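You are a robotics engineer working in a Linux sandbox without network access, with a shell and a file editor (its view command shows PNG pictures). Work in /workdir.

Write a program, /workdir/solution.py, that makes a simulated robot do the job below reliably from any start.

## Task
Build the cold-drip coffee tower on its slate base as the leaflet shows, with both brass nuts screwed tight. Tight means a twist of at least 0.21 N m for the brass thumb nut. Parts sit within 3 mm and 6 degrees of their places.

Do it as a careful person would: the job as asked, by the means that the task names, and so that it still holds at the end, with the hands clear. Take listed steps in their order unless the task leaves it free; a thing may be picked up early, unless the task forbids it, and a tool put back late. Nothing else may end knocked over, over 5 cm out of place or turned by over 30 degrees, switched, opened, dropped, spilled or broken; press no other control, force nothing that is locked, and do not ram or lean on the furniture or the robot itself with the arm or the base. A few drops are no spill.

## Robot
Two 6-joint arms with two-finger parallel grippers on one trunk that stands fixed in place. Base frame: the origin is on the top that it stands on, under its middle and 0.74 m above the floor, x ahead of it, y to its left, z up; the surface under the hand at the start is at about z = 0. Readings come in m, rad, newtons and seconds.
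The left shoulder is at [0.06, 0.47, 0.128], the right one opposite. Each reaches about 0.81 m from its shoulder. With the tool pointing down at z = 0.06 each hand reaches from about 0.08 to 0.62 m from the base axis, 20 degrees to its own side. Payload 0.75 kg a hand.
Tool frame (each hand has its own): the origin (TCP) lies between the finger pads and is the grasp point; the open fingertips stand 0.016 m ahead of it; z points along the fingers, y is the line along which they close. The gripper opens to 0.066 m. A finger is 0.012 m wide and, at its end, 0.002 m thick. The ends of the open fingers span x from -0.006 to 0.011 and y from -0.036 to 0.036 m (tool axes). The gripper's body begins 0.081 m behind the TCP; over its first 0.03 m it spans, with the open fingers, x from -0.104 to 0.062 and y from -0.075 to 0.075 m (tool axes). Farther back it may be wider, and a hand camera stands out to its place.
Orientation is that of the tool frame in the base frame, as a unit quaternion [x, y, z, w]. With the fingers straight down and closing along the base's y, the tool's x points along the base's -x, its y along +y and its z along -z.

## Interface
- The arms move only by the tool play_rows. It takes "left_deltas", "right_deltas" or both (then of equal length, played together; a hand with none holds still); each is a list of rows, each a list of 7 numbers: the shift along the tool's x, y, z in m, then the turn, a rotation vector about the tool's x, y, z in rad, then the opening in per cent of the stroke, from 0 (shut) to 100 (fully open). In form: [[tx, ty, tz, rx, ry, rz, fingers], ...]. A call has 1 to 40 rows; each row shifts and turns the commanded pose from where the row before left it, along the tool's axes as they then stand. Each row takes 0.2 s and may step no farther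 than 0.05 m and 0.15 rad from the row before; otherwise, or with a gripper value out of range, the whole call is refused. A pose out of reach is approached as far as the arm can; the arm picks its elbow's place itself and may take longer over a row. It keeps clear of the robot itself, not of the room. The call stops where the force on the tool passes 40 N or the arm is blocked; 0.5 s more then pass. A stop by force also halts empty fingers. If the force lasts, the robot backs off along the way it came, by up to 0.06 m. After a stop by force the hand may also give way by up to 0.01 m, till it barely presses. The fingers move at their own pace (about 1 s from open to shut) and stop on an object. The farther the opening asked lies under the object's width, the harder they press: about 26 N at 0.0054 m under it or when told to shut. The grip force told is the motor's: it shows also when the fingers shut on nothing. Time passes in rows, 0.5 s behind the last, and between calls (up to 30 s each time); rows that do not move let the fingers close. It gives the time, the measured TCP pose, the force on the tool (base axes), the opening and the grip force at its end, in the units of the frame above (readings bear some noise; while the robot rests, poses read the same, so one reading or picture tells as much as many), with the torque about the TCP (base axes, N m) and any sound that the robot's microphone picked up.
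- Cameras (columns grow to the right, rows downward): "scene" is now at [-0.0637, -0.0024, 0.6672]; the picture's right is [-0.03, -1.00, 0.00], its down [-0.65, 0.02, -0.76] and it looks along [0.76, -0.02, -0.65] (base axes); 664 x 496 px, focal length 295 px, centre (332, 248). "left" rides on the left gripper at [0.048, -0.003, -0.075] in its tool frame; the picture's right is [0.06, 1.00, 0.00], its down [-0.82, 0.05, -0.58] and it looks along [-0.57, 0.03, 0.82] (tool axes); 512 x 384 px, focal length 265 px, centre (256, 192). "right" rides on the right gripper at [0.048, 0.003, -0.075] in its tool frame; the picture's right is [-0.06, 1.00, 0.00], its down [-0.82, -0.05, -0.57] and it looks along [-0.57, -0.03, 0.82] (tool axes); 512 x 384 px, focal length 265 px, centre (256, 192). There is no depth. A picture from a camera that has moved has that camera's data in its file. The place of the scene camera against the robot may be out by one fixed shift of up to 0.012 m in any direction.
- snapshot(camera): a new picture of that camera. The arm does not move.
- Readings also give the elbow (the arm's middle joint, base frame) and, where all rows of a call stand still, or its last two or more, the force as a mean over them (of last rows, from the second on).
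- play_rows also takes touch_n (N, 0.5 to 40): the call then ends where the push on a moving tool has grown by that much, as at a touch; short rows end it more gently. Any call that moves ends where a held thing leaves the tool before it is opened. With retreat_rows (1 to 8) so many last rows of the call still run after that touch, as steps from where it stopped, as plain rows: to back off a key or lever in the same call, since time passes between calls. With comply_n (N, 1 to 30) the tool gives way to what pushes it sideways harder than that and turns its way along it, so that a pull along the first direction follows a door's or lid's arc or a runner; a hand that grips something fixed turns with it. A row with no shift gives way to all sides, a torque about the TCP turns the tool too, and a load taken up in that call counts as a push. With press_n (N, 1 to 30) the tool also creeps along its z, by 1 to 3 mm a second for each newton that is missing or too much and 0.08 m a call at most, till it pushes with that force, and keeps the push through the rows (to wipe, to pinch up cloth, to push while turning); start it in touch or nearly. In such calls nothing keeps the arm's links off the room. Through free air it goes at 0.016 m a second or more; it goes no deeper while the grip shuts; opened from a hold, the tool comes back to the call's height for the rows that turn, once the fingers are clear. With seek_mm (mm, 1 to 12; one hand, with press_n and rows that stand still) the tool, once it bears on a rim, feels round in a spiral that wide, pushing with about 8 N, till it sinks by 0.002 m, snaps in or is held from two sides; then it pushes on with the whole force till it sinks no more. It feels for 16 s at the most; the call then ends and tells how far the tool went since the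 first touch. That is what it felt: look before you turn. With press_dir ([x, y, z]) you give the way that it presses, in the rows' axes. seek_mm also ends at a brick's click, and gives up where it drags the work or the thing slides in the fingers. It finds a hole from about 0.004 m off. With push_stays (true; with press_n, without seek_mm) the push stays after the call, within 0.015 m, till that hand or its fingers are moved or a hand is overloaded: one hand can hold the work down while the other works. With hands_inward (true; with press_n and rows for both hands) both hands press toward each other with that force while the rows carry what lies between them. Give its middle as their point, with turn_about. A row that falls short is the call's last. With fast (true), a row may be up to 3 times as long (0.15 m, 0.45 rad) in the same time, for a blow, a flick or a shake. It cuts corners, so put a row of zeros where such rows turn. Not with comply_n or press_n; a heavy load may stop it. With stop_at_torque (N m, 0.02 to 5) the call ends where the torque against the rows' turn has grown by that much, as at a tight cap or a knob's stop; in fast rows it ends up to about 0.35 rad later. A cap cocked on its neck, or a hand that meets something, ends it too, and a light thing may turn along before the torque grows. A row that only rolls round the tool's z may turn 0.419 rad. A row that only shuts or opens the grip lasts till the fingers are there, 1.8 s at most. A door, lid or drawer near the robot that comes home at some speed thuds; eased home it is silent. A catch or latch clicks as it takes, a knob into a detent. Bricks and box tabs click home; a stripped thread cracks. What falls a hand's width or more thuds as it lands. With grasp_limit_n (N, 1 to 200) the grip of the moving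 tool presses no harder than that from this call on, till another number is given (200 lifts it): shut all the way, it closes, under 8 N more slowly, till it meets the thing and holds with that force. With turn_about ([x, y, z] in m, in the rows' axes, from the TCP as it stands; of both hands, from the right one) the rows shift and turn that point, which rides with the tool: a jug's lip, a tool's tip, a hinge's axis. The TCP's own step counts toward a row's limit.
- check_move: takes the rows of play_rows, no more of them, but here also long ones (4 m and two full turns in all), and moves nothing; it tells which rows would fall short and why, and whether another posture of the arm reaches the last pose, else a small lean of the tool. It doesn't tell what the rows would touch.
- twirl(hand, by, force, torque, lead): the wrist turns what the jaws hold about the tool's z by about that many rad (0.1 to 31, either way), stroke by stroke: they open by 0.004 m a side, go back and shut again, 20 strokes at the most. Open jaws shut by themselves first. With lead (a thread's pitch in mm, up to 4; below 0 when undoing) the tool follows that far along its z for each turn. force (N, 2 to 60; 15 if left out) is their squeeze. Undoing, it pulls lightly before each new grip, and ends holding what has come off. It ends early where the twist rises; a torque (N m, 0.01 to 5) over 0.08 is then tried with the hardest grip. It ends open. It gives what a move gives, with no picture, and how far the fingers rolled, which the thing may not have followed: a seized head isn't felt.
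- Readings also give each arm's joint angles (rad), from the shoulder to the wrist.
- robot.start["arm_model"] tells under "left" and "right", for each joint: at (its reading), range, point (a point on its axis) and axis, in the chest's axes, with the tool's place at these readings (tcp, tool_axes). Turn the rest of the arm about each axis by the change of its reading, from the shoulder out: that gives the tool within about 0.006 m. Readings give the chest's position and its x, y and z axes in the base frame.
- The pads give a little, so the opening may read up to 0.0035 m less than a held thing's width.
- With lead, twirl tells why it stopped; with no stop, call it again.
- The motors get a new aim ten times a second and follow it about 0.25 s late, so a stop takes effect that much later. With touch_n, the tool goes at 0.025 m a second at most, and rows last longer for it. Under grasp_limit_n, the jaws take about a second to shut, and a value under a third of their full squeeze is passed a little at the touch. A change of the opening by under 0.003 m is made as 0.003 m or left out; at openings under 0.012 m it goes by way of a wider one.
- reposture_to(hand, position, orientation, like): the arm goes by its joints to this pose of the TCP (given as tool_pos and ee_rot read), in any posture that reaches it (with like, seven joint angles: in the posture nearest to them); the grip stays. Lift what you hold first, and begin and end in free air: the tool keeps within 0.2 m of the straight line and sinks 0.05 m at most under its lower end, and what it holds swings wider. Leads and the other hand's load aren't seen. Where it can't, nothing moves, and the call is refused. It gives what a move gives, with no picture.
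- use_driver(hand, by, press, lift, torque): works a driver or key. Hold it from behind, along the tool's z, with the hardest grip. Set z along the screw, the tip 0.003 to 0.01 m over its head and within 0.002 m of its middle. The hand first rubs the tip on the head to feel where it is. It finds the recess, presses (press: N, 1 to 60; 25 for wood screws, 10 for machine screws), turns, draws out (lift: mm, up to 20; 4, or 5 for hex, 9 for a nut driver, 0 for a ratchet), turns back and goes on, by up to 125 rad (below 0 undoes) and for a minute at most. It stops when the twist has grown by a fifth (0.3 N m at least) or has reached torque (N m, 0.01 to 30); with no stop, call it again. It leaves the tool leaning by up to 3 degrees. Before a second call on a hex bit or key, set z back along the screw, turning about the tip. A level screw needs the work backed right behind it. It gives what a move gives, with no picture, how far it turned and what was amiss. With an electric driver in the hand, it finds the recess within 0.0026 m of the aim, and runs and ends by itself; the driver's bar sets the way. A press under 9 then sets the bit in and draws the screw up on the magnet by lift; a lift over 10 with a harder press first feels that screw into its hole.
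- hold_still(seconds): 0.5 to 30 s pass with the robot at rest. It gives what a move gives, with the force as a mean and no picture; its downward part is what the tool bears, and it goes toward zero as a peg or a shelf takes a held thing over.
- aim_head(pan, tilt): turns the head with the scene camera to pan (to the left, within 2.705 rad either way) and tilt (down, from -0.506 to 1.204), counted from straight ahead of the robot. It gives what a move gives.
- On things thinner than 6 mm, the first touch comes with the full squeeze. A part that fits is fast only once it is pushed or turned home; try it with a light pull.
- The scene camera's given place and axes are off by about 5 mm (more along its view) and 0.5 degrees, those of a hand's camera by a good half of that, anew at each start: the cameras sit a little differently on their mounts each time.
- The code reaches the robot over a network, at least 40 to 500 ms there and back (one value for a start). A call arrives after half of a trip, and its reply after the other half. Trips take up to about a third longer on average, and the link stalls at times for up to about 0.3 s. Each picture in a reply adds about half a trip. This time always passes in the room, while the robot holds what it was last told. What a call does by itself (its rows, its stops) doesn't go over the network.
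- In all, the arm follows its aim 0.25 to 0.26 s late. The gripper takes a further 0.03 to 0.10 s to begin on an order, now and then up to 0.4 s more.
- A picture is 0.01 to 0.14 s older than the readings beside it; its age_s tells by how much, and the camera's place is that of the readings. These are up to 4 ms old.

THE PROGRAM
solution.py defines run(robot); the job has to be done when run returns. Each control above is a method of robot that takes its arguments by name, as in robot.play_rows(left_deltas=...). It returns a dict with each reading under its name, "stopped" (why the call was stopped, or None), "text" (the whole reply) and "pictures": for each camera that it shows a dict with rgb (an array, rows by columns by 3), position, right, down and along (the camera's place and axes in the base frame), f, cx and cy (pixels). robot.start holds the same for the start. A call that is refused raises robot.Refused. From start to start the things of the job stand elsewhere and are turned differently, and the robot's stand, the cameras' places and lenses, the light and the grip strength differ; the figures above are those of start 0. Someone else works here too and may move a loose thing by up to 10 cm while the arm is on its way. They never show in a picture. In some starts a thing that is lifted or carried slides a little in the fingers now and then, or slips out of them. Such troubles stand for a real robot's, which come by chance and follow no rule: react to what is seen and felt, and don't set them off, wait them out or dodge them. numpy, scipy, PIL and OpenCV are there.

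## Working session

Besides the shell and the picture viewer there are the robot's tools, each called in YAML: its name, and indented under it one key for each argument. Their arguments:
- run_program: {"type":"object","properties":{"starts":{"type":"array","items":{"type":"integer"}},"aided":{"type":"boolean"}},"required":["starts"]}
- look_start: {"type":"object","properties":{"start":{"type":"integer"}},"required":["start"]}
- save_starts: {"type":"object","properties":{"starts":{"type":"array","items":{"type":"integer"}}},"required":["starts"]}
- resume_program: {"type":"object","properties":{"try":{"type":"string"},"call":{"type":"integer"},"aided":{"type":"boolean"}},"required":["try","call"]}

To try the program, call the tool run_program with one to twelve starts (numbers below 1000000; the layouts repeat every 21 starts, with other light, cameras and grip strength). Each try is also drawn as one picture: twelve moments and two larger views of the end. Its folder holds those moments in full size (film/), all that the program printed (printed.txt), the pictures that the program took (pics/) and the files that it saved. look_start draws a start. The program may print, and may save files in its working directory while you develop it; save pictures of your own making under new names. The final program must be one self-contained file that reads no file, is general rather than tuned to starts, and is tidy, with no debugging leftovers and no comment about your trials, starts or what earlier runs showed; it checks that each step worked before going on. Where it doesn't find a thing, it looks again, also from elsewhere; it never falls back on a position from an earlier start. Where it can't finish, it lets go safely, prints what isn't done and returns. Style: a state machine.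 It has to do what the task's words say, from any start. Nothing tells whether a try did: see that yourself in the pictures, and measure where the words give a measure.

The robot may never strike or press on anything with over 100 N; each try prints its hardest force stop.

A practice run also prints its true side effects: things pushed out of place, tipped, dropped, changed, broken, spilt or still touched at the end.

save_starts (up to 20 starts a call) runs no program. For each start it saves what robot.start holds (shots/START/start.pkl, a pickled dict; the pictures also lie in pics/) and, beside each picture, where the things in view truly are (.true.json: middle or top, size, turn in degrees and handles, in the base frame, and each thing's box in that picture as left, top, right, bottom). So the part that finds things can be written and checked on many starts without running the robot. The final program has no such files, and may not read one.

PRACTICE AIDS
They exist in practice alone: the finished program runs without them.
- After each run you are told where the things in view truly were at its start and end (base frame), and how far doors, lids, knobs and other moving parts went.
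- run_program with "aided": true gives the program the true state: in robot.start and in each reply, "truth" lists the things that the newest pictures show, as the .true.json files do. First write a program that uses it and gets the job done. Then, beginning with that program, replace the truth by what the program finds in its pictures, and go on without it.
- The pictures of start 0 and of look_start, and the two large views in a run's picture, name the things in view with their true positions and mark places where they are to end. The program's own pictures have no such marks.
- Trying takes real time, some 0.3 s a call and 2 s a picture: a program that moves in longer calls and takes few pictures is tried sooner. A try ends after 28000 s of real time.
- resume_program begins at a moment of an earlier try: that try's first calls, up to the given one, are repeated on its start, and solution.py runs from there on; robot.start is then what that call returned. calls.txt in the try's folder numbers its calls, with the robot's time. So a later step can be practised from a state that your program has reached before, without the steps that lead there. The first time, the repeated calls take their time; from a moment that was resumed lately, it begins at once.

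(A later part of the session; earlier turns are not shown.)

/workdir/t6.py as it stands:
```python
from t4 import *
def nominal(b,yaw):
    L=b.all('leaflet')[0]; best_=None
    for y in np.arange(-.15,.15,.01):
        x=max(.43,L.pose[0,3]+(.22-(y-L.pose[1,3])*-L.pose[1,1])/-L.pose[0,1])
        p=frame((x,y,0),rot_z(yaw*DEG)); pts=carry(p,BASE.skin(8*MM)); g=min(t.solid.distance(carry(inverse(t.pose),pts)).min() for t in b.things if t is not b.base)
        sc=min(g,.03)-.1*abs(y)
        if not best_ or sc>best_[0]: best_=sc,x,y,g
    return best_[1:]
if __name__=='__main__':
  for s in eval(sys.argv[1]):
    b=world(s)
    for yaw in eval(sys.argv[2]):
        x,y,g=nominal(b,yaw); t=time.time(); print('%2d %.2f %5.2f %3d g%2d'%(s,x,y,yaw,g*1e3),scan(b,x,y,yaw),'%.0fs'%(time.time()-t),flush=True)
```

```bash
cd /workdir && export OMP_NUM_THREADS=1 && python3 t7.py "[(3,10,75),(7,10,75),(17,10,75),(18,10,75),(9,9,75)]" | cut -c1-110 | awk '/==/{n=0} {n++; if(n<9)print}';  python3 t7.py "[(4,11,75),(12,11,75),(16,11,75),(17,11,75),(18,11,75)]" | cut -c1-110
```

```text
== 3 nut [587. 326.  17.] [-0.26  0.09  0.96]
l   0r  2.0 b -19 l 16 r0 q3 1 3 glass@0[8,22,15] | unreachable
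l   0R  2.0 b -19 l 16 r0 q3 1 3 glass@0[8,22,15] | unreachable
l  12r  2.0 b  23 l  7 r1 q3 1 3 glass@0[-1,22,15] | unreachable
l  12R  1.6 b -37 l  4 r0 q3 1 5 glass@0[8,22,15] | unreachable
l  24r  3.3 b  82 l 14 r0 q3 0 2 glass@0[8,22,15] | unreachable
l  24R  3.5 b  82 l 14 r1 q3 0 2 glass@0[-1,-22,15] | unreachable
l  33r  5.0 b  80 l 26 r0 q3 0 0 glass@0[8,22,15] | unreachable
== 7 nut [677. 272.   9.] [-0.37 -0.02  0.93]
l   0r  3.5 b   3 l 21 r1 q3 0 3 table@0[-1,-22,15] | unreachable
l   0R  3.5 b   3 l 21 r1 q3 0 3 table@0[-1,-22,15] | unreachable
l  12r  2.3 b   5 l 33 r0 q3 1 3 table@0[8,20,15] | unreachable
l  12R  inf b  16 l 31 r1 q3 0 -2 glass@0[-5,-27,5] | unreachable
l  24r  4.8 b  15 l 44 r0 q3 1 1 glass@0[10,27,2] | unreachable
== 17 nut [599. 320.  14.] [0.01 0.02 1.  ]
l   0r  4.2 b-104 l  1 r1 q3 0 1 glass@0[-1,-20,15] | unreachable
l   0R  4.2 b-104 l  1 r1 q3 0 1 glass@0[-1,-20,15] | unreachable
l  12r  3.3 b -21 l 12 r0 q3 1 1 glass@0[8,22,15] | unreachable
l  12R  3.5 b -35 l 12 r1 q3 1 1 glass@0[-1,-20,15] | unreachable
l  24r  3.4 b -17 l 24 r0 q3 1 1 glass@0[8,20,15] | unreachable
l  24R  3.8 b  -2 l 23 r1 q3 1 1 glass@0[-1,-22,15] | unreachable
l  33r  3.8 b -17 l 33 r0 q3 1 1 glass@0[8,20,15] | unreachable
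== 18 nut [648. 193.  15.] [0.99 0.11 0.  ]
l 105r  6.1 b -37 l 21 r0 q3 0 0 table@0[8,22,15] |  inf b-105 l105 r0 q3 1 -11 narro@1[-8,-6,-100]
l 105R  5.4 b -37 l 21 r1 q3 0 0 table@0[-1,-22,15] |  inf b -75 l105 r1 q3 1 -10 nut@4[25,-54,-100]
l 120r  2.0 b   6 l 30 r0 q3 0 5 table@0[8,-20,15] |  inf b-105 l119 r0 q3 0 -12 sprea@1[25,-6,-89]
l 120R  1.9 b   6 l 30 r1 q3 0 6 table@0[-1,20,15] |  inf b -75 l119 r1 q3 1 -12 sprea@1[-25,-30,-77]
l 135r  1.7 b   6 l 45 r0 q3 1 5 table@0[8,-20,15] |  inf b -75 l135 r0 q3 1 -15 glass@3fore11
== 9 nut [445. 371.  17.] [-0.19 -0.    0.98]
l   0r  6.9 b   1 l 10 r1 q3 2 0 dripp@0[0,-41,-26] | unreachable
l   0R  6.9 b   1 l 10 r1 q3 2 0 dripp@0[0,-41,-26] | unreachable
l  12r  inf b-157 l  1 r0 q3 1 -2 glass@0[12,-25,-5] | unreachable
l  12R  inf b -97 l  3 r1 q3 1 -1 dripp@0[-8,38,-19] | unreachable
l  24r  inf b 114 l 17 r0 q3 1 -2 glass@0[-3,-22,10] |  2.3 b -45 l 24 r0 q3 0 5 narro@1[8,-20,15]
l  24R  inf b-149 l 13 r1 q3 1 -2 dripp@0[-8,40,-26] |  2.2 b -60 l 24 r1 q3 0 6 narro@1[-1,20,15]
l  33r  inf b 123 l 25 r0 q3 1 -2 glass@0[12,-25,-3] |  0.9 b -45 l 33 r0 q3 1 5 narro@1[8,-20,15]
== 4 dripper [470. 320.  26.] [-0.93 -0.36 -0.02]
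l  90R  inf b 107 l 14 r0 q3 1 -2 globe@0[14,40,-17] |  inf b -45 l 90 r1 q3 1 -6 narro@1[-11,-39,-12]
l 105r  5.0 b 156 l 19 r0 q3 1 1 globe@0[-11,-39,-12] |  inf b -75 l105 r0 q3 1 -9 post@1[24,31,-56]
l 105R  3.6 b 156 l 19 r1 q3 1 2 glass@0[-1,24,15] |  inf b -75 l105 r1 q3 1 -10 narro@0[-25,-30,-71]
l 120r  4.6 b 177 l 32 r0 q3 1 2 glass@0[8,-24,15] |  inf b-105 l119 r0 q3 1 -12 wide @1[62,-6,-77]
l 120R  4.9 b 177 l 32 r1 q3 1 2 glass@0[-1,24,15] |  inf b-105 l119 r1 q3 1 -11 post@0[-104,-6,-133]
l 135r  inf b-158 l 43 r0 q3 1 -1 glass@0[6,-27,13] |  inf b -75 l135 r0 q3 1 -20 glass@3fore11
== 12 dripper [503. 525.  23.] [-0.01  0.04 -1.  ]
l 135r  inf b -80 l 42 r1 q3 1 -1 table@0[-1,24,15] |  inf b -75 l135 r0 q3 1 -21 glass@3fore11
l 135R  inf b -80 l 42 r0 q3 1 -1 table@0[8,-24,15] |  inf b -75 l135 r1 q3 1 -25 glass@3fore11
l 150r  inf b -80 l 27 r1 q3 1 -1 table@0[-1,24,15] |  inf b-105 l150 r0 q3 1 -58 table@3fore11
l 150R  inf b -80 l 27 r0 q3 1 -1 table@0[8,-24,15] |  inf b  15 l150 r1 q3 1 -61 table@3fore11
== 16 dripper [579. 309.  25.] [0.5  0.86 0.08]
l  42r  inf b-107 l 44 r1 q3 0 -1 glass@0[6,38,-11] |  2.5 b -60 l 42 r0 q3 0 4 narro@1[8,-24,15]
l  42R  inf b-107 l 44 r0 q3 0 -2 glass@0[0,-39,-13] |  2.7 b -29 l 42 r1 q3 0 4 narro@1[-1,24,15]
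l  57R  inf b -98 l 30 r0 q3 1 -2 glass@0[0,-38,-11] |  1.6 b -15 l 57 r1 q3 1 4 narro@1[-1,26,15]
l  75r  4.9 b-132 l 10 r1 q3 0 4 glass@0[0,34,-2] |  inf b -90 l 75 r0 q3 1 -3 nut@1[17,18,-71]
l  75R  4.4 b-132 l 10 r0 q3 0 4 glass@0[6,-34,-2] |  inf b -90 l 75 r1 q3 1 -3 nut@1[-8,-18,-71]
l  90r  2.2 b  86 l  5 r0 q3 0 5 glass@0[-2,34,-2] |  inf b -75 l 90 r0 q3 1 -7 narro@1[16,28,-26]
l  90R  2.1 b  86 l  5 r1 q3 0 5 glass@0[9,-34,-2] |  inf b -90 l 90 r1 q3 1 -7 narro@1[-8,-18,-71]
l 105r  1.7 b  66 l 19 r0 q3 1 5 glass@0[-2,33,0] |  inf b -60 l105 r0 q3 1 -7 narro@4[19,30,-40]
l 105R  1.8 b  66 l 19 r1 q3 1 5 glass@0[9,-33,0] |  inf b -60 l105 r1 q3 1 -7 post@1[-23,-47,-48]
l 120r  2.1 b  63 l 34 r0 q3 1 5 globe@0[17,72,-70] |  inf b-105 l119 r0 q3 1 -12 wide @1[62,-6,-77]
l 120R  2.0 b  63 l 34 r1 q3 1 5 globe@0[-8,-72,-70] |  inf b-105 l119 r1 q3 1 -11 post@0[-104,-6,-133]
== 17 dripper [549. 342.  22.] [ 0.52 -0.85  0.09]
l  75r  inf b 125 l  9 r1 q3 1 -2 glass@0[-8,-36,-6] |  inf b-120 l 75 r0 q3 0 -3 nut@1[17,-18,-71]
l  75R  inf b 125 l  9 r0 q3 1 -2 glass@0[0,36,-6] |  inf b-120 l 75 r1 q3 0 -3 nut@1[-8,18,-71]
l  90r  4.6 b-130 l 16 r0 q3 1 0 glass@0[8,26,15] |  inf b -75 l 90 r0 q3 1 -7 narro@1[16,28,-26]
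l  90R  4.5 b-130 l 16 r1 q3 1 0 glass@0[-1,-26,15] |  inf b -45 l 90 r1 q3 1 -6 narro@1[-11,-39,-12]
l 105r  inf b -95 l 25 r0 q3 1 -1 glass@0[8,26,15] |  inf b -60 l105 r0 q3 1 -7 narro@4[19,30,-40]
l 105R  inf b -95 l 25 r1 q3 1 -0 glass@0[-1,-26,15] |  inf b -60 l105 r1 q3 1 -7 post@1[-23,-47,-48]
l 120r  inf b -59 l 35 r0 q3 1 -1 glass@0[-8,-35,-3] |  inf b-105 l119 r0 q3 1 -12 wide @1[62,-6,-77]
l 120R  inf b -80 l 38 r1 q3 1 -0 glass@0[-1,-26,15] |  inf b-105 l119 r1 q3 1 -11 post@0[-104,-6,-133]
== 18 dripper [451. 363.  26.] [-0.82  0.57  0.02]
```

```bash
cd /workdir && grep -E "=====|grasp|RESULT|grip" runs/017_start9/log.txt | cut -c1-190 | sed 's/{.*centre/ /; s/ttilt/tt/' | grep -v "grip [1-9]" | cut -c1-150 | head -70; grep -h "  ! " runs/0[12]*/log.txt | cut -c1-230 | sed 's/^ *[0-9]* *//' | sed 's/[0-9]\+/N/g' | sort | uniq -c | sort -rn | head -8
```

```text
  23 ===== ('post', 65.0, 26.4) right  1.3 b  -3 l 23 r0 q3 1.99 q4 -0.15 q5 0.43  1.0 b  17 l 66 r1 q3 1.33 q4 -1.46 q5 0.49 0.1 s
  34 grip 0.0 -> 19.2 force 24.7
  36 fit 13 sup 0.80 len 661 | 0.80 post tilt 90.4 err [-2.  -0.3  0. ] tt 91 grasp [-0.4  0.1  0.6  0.  -0.2  0.1]
  38 fit 14 sup 0.84 len 644 | 0.84 post tilt 0.9 err [0.9 1.2 1. ] tt 1 grasp [-0.7  0.   1.2  0.6 -0.3  0. ]
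  40 fit 15 sup 0.83 len 641 | 0.83 post tilt 0.3 err [1.8 0.6 0.5] tt 0 grasp [-0.8  0.   1.2  0.8 -0.4 -0.1]
  59 RESULT [ 0.6  0.3  0.3  0.2 -0.5 -0.7]  ': [0.554, -0.001, 0.119], 'size': [0.02, 0.02, 0.222], 'yaw': -73.0, 'tilt': 0, 'foot_top_z': [0.008, 0.
  59 ===== ('post', -65.0, 26.4) right  1.0 b  -3 l 23 r0 q3 1.94 q4 -0.23 q5 0.47  0.5 b 108 l 66 r1 q3 1.46 q4  1.33 q5 1.13 0.1 s
  73 grip 0.0 -> 19.2 force 25.1
  75 fit 20 sup 0.77 len 654 | 0.77 post tilt 89.9 err [-0.   0.1  0.5] tt 90 grasp [-0.4  0.   0.3  0.4 -0.1 -0.2]
  77 fit 21 sup 0.86 len 657 | 0.86 post tilt 0.7 err [0.3 1.  0.8] tt 1 grasp [-0.3  0.   0.2  0.2 -0.1 -0.1]
  79 fit 22 sup 0.89 len 659 | 0.89 post tilt 0.7 err [0.8 1.5 0. ] tt 1 grasp [-0.5 -0.   0.3  0.4 -0.3 -0.1]
  93 RESULT [-0.1  1.2 -0.8 -0.1 -0.   0.1]  ': [0.431, -0.041, 0.119], 'size': [0.02, 0.02, 0.222], 'yaw': 18.0, 'tilt': 0, 'foot_top_z': [0.008, 0.2
  93 ===== ('carafe', 0, 21) left  1.6 b-150 l 50 r1 q3 1.15 q4 -0.73 q5 1.77  1.4 b -71 l 50 r1 q3 1.29 q4 -0.88 q5 0.54 2.1 s
 103 grip 0.0 -> 44.0 force 24.5
 105 fit 27 sup 0.56 len 814 | 0.56 carafe tilt 1.5 err [ 0.4  0.8 -1.7] tt 0 grasp [-0.6 -0.1  0.4 -0.  -0.6  0. ]
 107 fit 28 sup 0.60 len 816 | 0.60 carafe tilt 0.1 err [ 0.8  0.6 -1.9] tt 1 grasp [-0.4  0.   0.3  0.1 -0.6  0.1]
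 109 fit 29 sup 0.64 len 813 | 0.64 carafe tilt 0.2 err [ 1.2  0.1 -2. ] tt 1 grasp [-0.5  0.   0.4  0.1 -0.7 -0. ]
 126 RESULT [-0.   1.  -2.2  1.2  0.3 -0.1]  ': [0.492, -0.021, 0.052], 'size': [0.056, 0.056, 0.063], 'yaw': -37.0, 'tilt': 0, 'foot_top_z': [0.021, 
 126 ===== ('funnel', 0, 66.4) left  1.5 b -90 l 50 r1 q3 1.39 q4 -1.05 q5 1.06  2.7 b -71 l 50 r1 q3 1.29 q4 -0.86 q5 0.55 0.7 s
 139 grip 0.0 -> 50.4 force 25.3
 141 fit 34 sup 0.55 len 704 | 0.55 funnel tilt 1.9 err [ 1.  -0.8 -1.2] tt 0 grasp [ 0.2  0.   0.9  0.7 -1.8  0.5]
 143 fit 35 sup 0.56 len 710 | 0.56 funnel tilt 1.8 err [ 0.5  0.3 -1.1] tt 2 grasp [ 0.7  0.2 -0.   1.3 -3.1  0.9]
 145 fit 36 sup 0.60 len 701 | 0.60 funnel tilt 0.8 err [ 0.7 -0.6 -1.1] tt 3 grasp [ 0.3  0.1  0.7  1.3 -2.1  0.8]
 160 RESULT [ 0.6  0.9  0.4 -0.7 -0.5 -0. ]  ': [0.493, -0.02, 0.083], 'size': [0.052, 0.052, 0.03], 'yaw': -157.0, 'tilt': 0, 'foot_top_z': [0.068, 0
 160 ===== ('wide shelf', 0, 126.8) right  1.2 b  -3 l 35 r0 q3 2.17 q4 -0.92 q5 0.39  0.8 b  17 l 35 r0 q3 1.40 q4 -0.45 q5 0.83 0.1 s
 171 grip 0.0 -> 31.2 force 25.2
 173 fit 41 sup 0.80 len 870 | 0.80 wide shelf tilt 0.4 err [-1.2 -0.3  1.1] tt 1 grasp [-0.5  0.  -0.3 -0.4 -0.2 -0.3]
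 175 fit 42 sup 0.77 len 877 | 0.77 wide shelf tilt 0.8 err [-0.6  0.3  0.2] tt 1 grasp [-0.4  0.  -0.4 -0.5 -0.3 -0.2]
 177 fit 43 sup 0.79 len 873 | 0.79 wide shelf tilt 0.1 err [-0.1  0.2  1. ] tt 0 grasp [-0.4  0.  -0.5 -0.5 -0.2 -0.2]
 200 fit 44 sup 0.79 len 877 | 0.79 wide shelf tilt 0.2 err [-0.1 -0.2  1.1] tt 0 grasp [-0.4 -0.  -0.5 -0.5 -0.2 -0.1]
 231 fit 45 sup 0.78 len 876 | 0.78 wide shelf tilt 0.0 err [-0.8  0.6  1. ] tt 0 grasp [-0.4  0.  -0.6 -0.5 -0.  -0.1]
 273 RESULT [ 0.3  0.4  0.2  0.  -0.1 -0.1]  ': [0.493, -0.021, 0.132], 'size': [0.162, 0.066, 0.01], 'yaw': -162.0, 'tilt': 0, 'foot_top_z': [0.127, 
 273 ===== ('beaker', 0, 105) left  2.0 b-150 l 50 r1 q3 1.51 q4 -0.58 q5 1.71  1.7 b -72 l 50 r1 q3 1.20 q4 -0.71 q5 0.67 0.8 s
 287 grip 0.0 -> 56.8 force 25.3
 289 fit 50 sup 0.65 len 862 | 0.65 beaker tilt 1.0 err [ 0.9  0.1 -0. ] tt 0 grasp [-0.  -0.  -0.2  0.3 -0.3  0.1]
 291 fit 51 sup 0.61 len 881 | 0.61 beaker tilt 1.0 err [1.  0.4 0.2] tt 2 grasp [-0.  -0.1 -0.4  0.2 -0.6 -0.2]
 293 fit 52 sup 0.63 len 879 | 0.63 beaker tilt 0.9 err [ 0.8 -0.1 -1.1] tt 1 grasp [-0.3 -0.   0.   0.4  0.4 -0.4]
 313 RESULT [-0.6  0.1 -0.2 -0.   0.4  0. ]  ': [0.492, -0.021, 0.128], 'size': [0.058, 0.058, 0.046], 'yaw': 175.0, 'tilt': 0, 'foot_top_z': [0.105, 
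 313 ===== ('sieve', 0, 120.8) left  0.7 b-120 l 42 r1 q3 1.43 q4 -0.69 q5 1.47  1.9 b -72 l 42 r1 q3 1.00 q4 -0.47 q5 0.88 0.6 s
 322 grip 0.0 -> 48.8 force 24.9
 324 fit 57 sup 0.78 len 674 | 0.78 sieve tilt 1.0 err [1.4 0.7 0.1] tt 0 grasp [ 0.8 -0.1 -1.4 -0.3 -1.  -0.2]
 326 fit 58 sup 0.76 len 683 | 0.76 sieve tilt 1.6 err [ 0.8  0.6 -0.2] tt 1 grasp [ 1.  -0.1 -1.  -0.5 -1.6 -0.5]
 328 fit 59 sup 0.78 len 674 | 0.78 sieve tilt 0.4 err [ 0.3  0.1 -0.7] tt 1 grasp [ 0.9  0.  -0.3 -0.3 -2.  -0.4]
 346 RESULT [-0.9 -0.6  0.6  0.   0.5  0.1]  ': [0.492, -0.023, 0.141], 'size': [0.05, 0.05, 0.04], 'yaw': 144.0, 'tilt': 0, 'foot_top_z': [0.121, 0.1
 346 ===== ('spreader', 0, 153.6) left  1.6 b -45 l 42 r1 q3 1.17 q4 -0.44 q5 0.48  0.7 b -71 l 42 r1 q3 0.96 q4 -0.46 q5 0.92 0.3 s
 355 grip 0.0 -> 13.6 force 25.5
 357 fit 64 sup 0.78 len 284 | 0.78 spreader tilt 2.0 err [1.6 0.2 0.3] tt 0 grasp [ 0.5  0.1  0.7 -0.2 -1.7 -0.1]
 359 fit 65 sup 0.76 len 285 | 0.76 spreader tilt 0.6 err [0.3 0.6 0.8] tt 2 grasp [ 0.4  0.   0.5 -0.2 -1.9 -0.1]
 361 fit 66 sup 0.71 len 286 | 0.71 spreader tilt 0.7 err [0.2 1.7 2.7] tt 2 grasp [ 1.2 -0.  -2.  -0.3 -1.1 -0.1]
 373 fit 67 sup 0.72 len 273 | 0.72 spreader tilt 0.6 err [0.6 0.4 0.8] tt 1 grasp [ 0.3  0.1 -0.3 -0.1 -1.6 -0. ]
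 390 RESULT [ 0.1 -1.  -1.1 -0.2 -1.2 -0. ]  ': [0.492, -0.022, 0.166], 'size': [0.044, 0.044, 0.025], 'yaw': 43.0, 'tilt': 0, 'foot_top_z': [0.154, 0
 390 ===== ('narrow shelf', 0, 206.8) right  0.8 b  -3 l 35 r0 q3 1.87 q4 -0.76 q5 0.54  0.9 b  18 l 35 r0 q3 1.04 q4 -0.35 q5 1.10 0.1 s
 401 grip 0.0 -> 31.2 force 25.3
 403 fit 72 sup 0.80 len 875 | 0.80 narrow shelf tilt 0.4 err [-0.   0.2  0.5] tt 0 grasp [-0.7  0.1  0.5  0.3 -0.   0.6]
 405 fit 73 sup 0.75 len 875 | 0.75 narrow shelf tilt 0.6 err [ 0.9 -0.2  0.7] tt 1 grasp [-0.7 -0.   0.5  0.3 -0.1  0.5]
 407 fit 74 sup 0.75 len 877 | 0.75 narrow shelf tilt 0.6 err [0.6 0.1 0.8] tt 1 grasp [-0.7  0.   0.6  0.3 -0.1  0.5]
 429 RESULT [ 0.8 -0.3  0.3  0.4 -0.  -0.3]  ': [0.493, -0.022, 0.212], 'size': [0.162, 0.046, 0.01], 'yaw': -162.0, 'tilt': 0, 'foot_top_z': [0.207, 
 429 ===== ('nut', 65.0, 216.8) left  0.7 b  29 l 50 r0 q3 1.36 q4  1.02 q5 0.95  1.1 b -41 l 50 r0 q3 0.84 q4  0.01 q5 0.79 0.3 s
 447 grip 0.0 -> 27.2 force 24.8
 449 fit 79 sup 0.68 len 293 | 0.68 nut tilt 2.3 err [-1.9 -1.6  1.9] tt 1 grasp [ 1.1 -0.3 -1.7  0.1 -0.8 -0.1]
 451 fit 80 sup 0.72 len 301 | 0.72 nut tilt 1.4 err [-2.6  2.3  2.2] tt 3 grasp [ 1.2 -0.3 -1.7 -0.2 -0.8  0.2]
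 453 fit 81 sup 0.73 len 308 | 0.73 nut tilt 0.2 err [-2.3  2.8  2.1] tt 3 grasp [ 1.2 -0.3 -1.9 -0.3 -0.6  0.3]
      5 ! play_rows ['stopped in row N (left hand): the torque grew by the amount asked; the commanded pose is now the measured one']
      1 ! play_rows ['stopped in row N (left hand): the held thing left the tool; the commanded pose is now the measured one']
      1 ! play_rows ['heard: thud']
```

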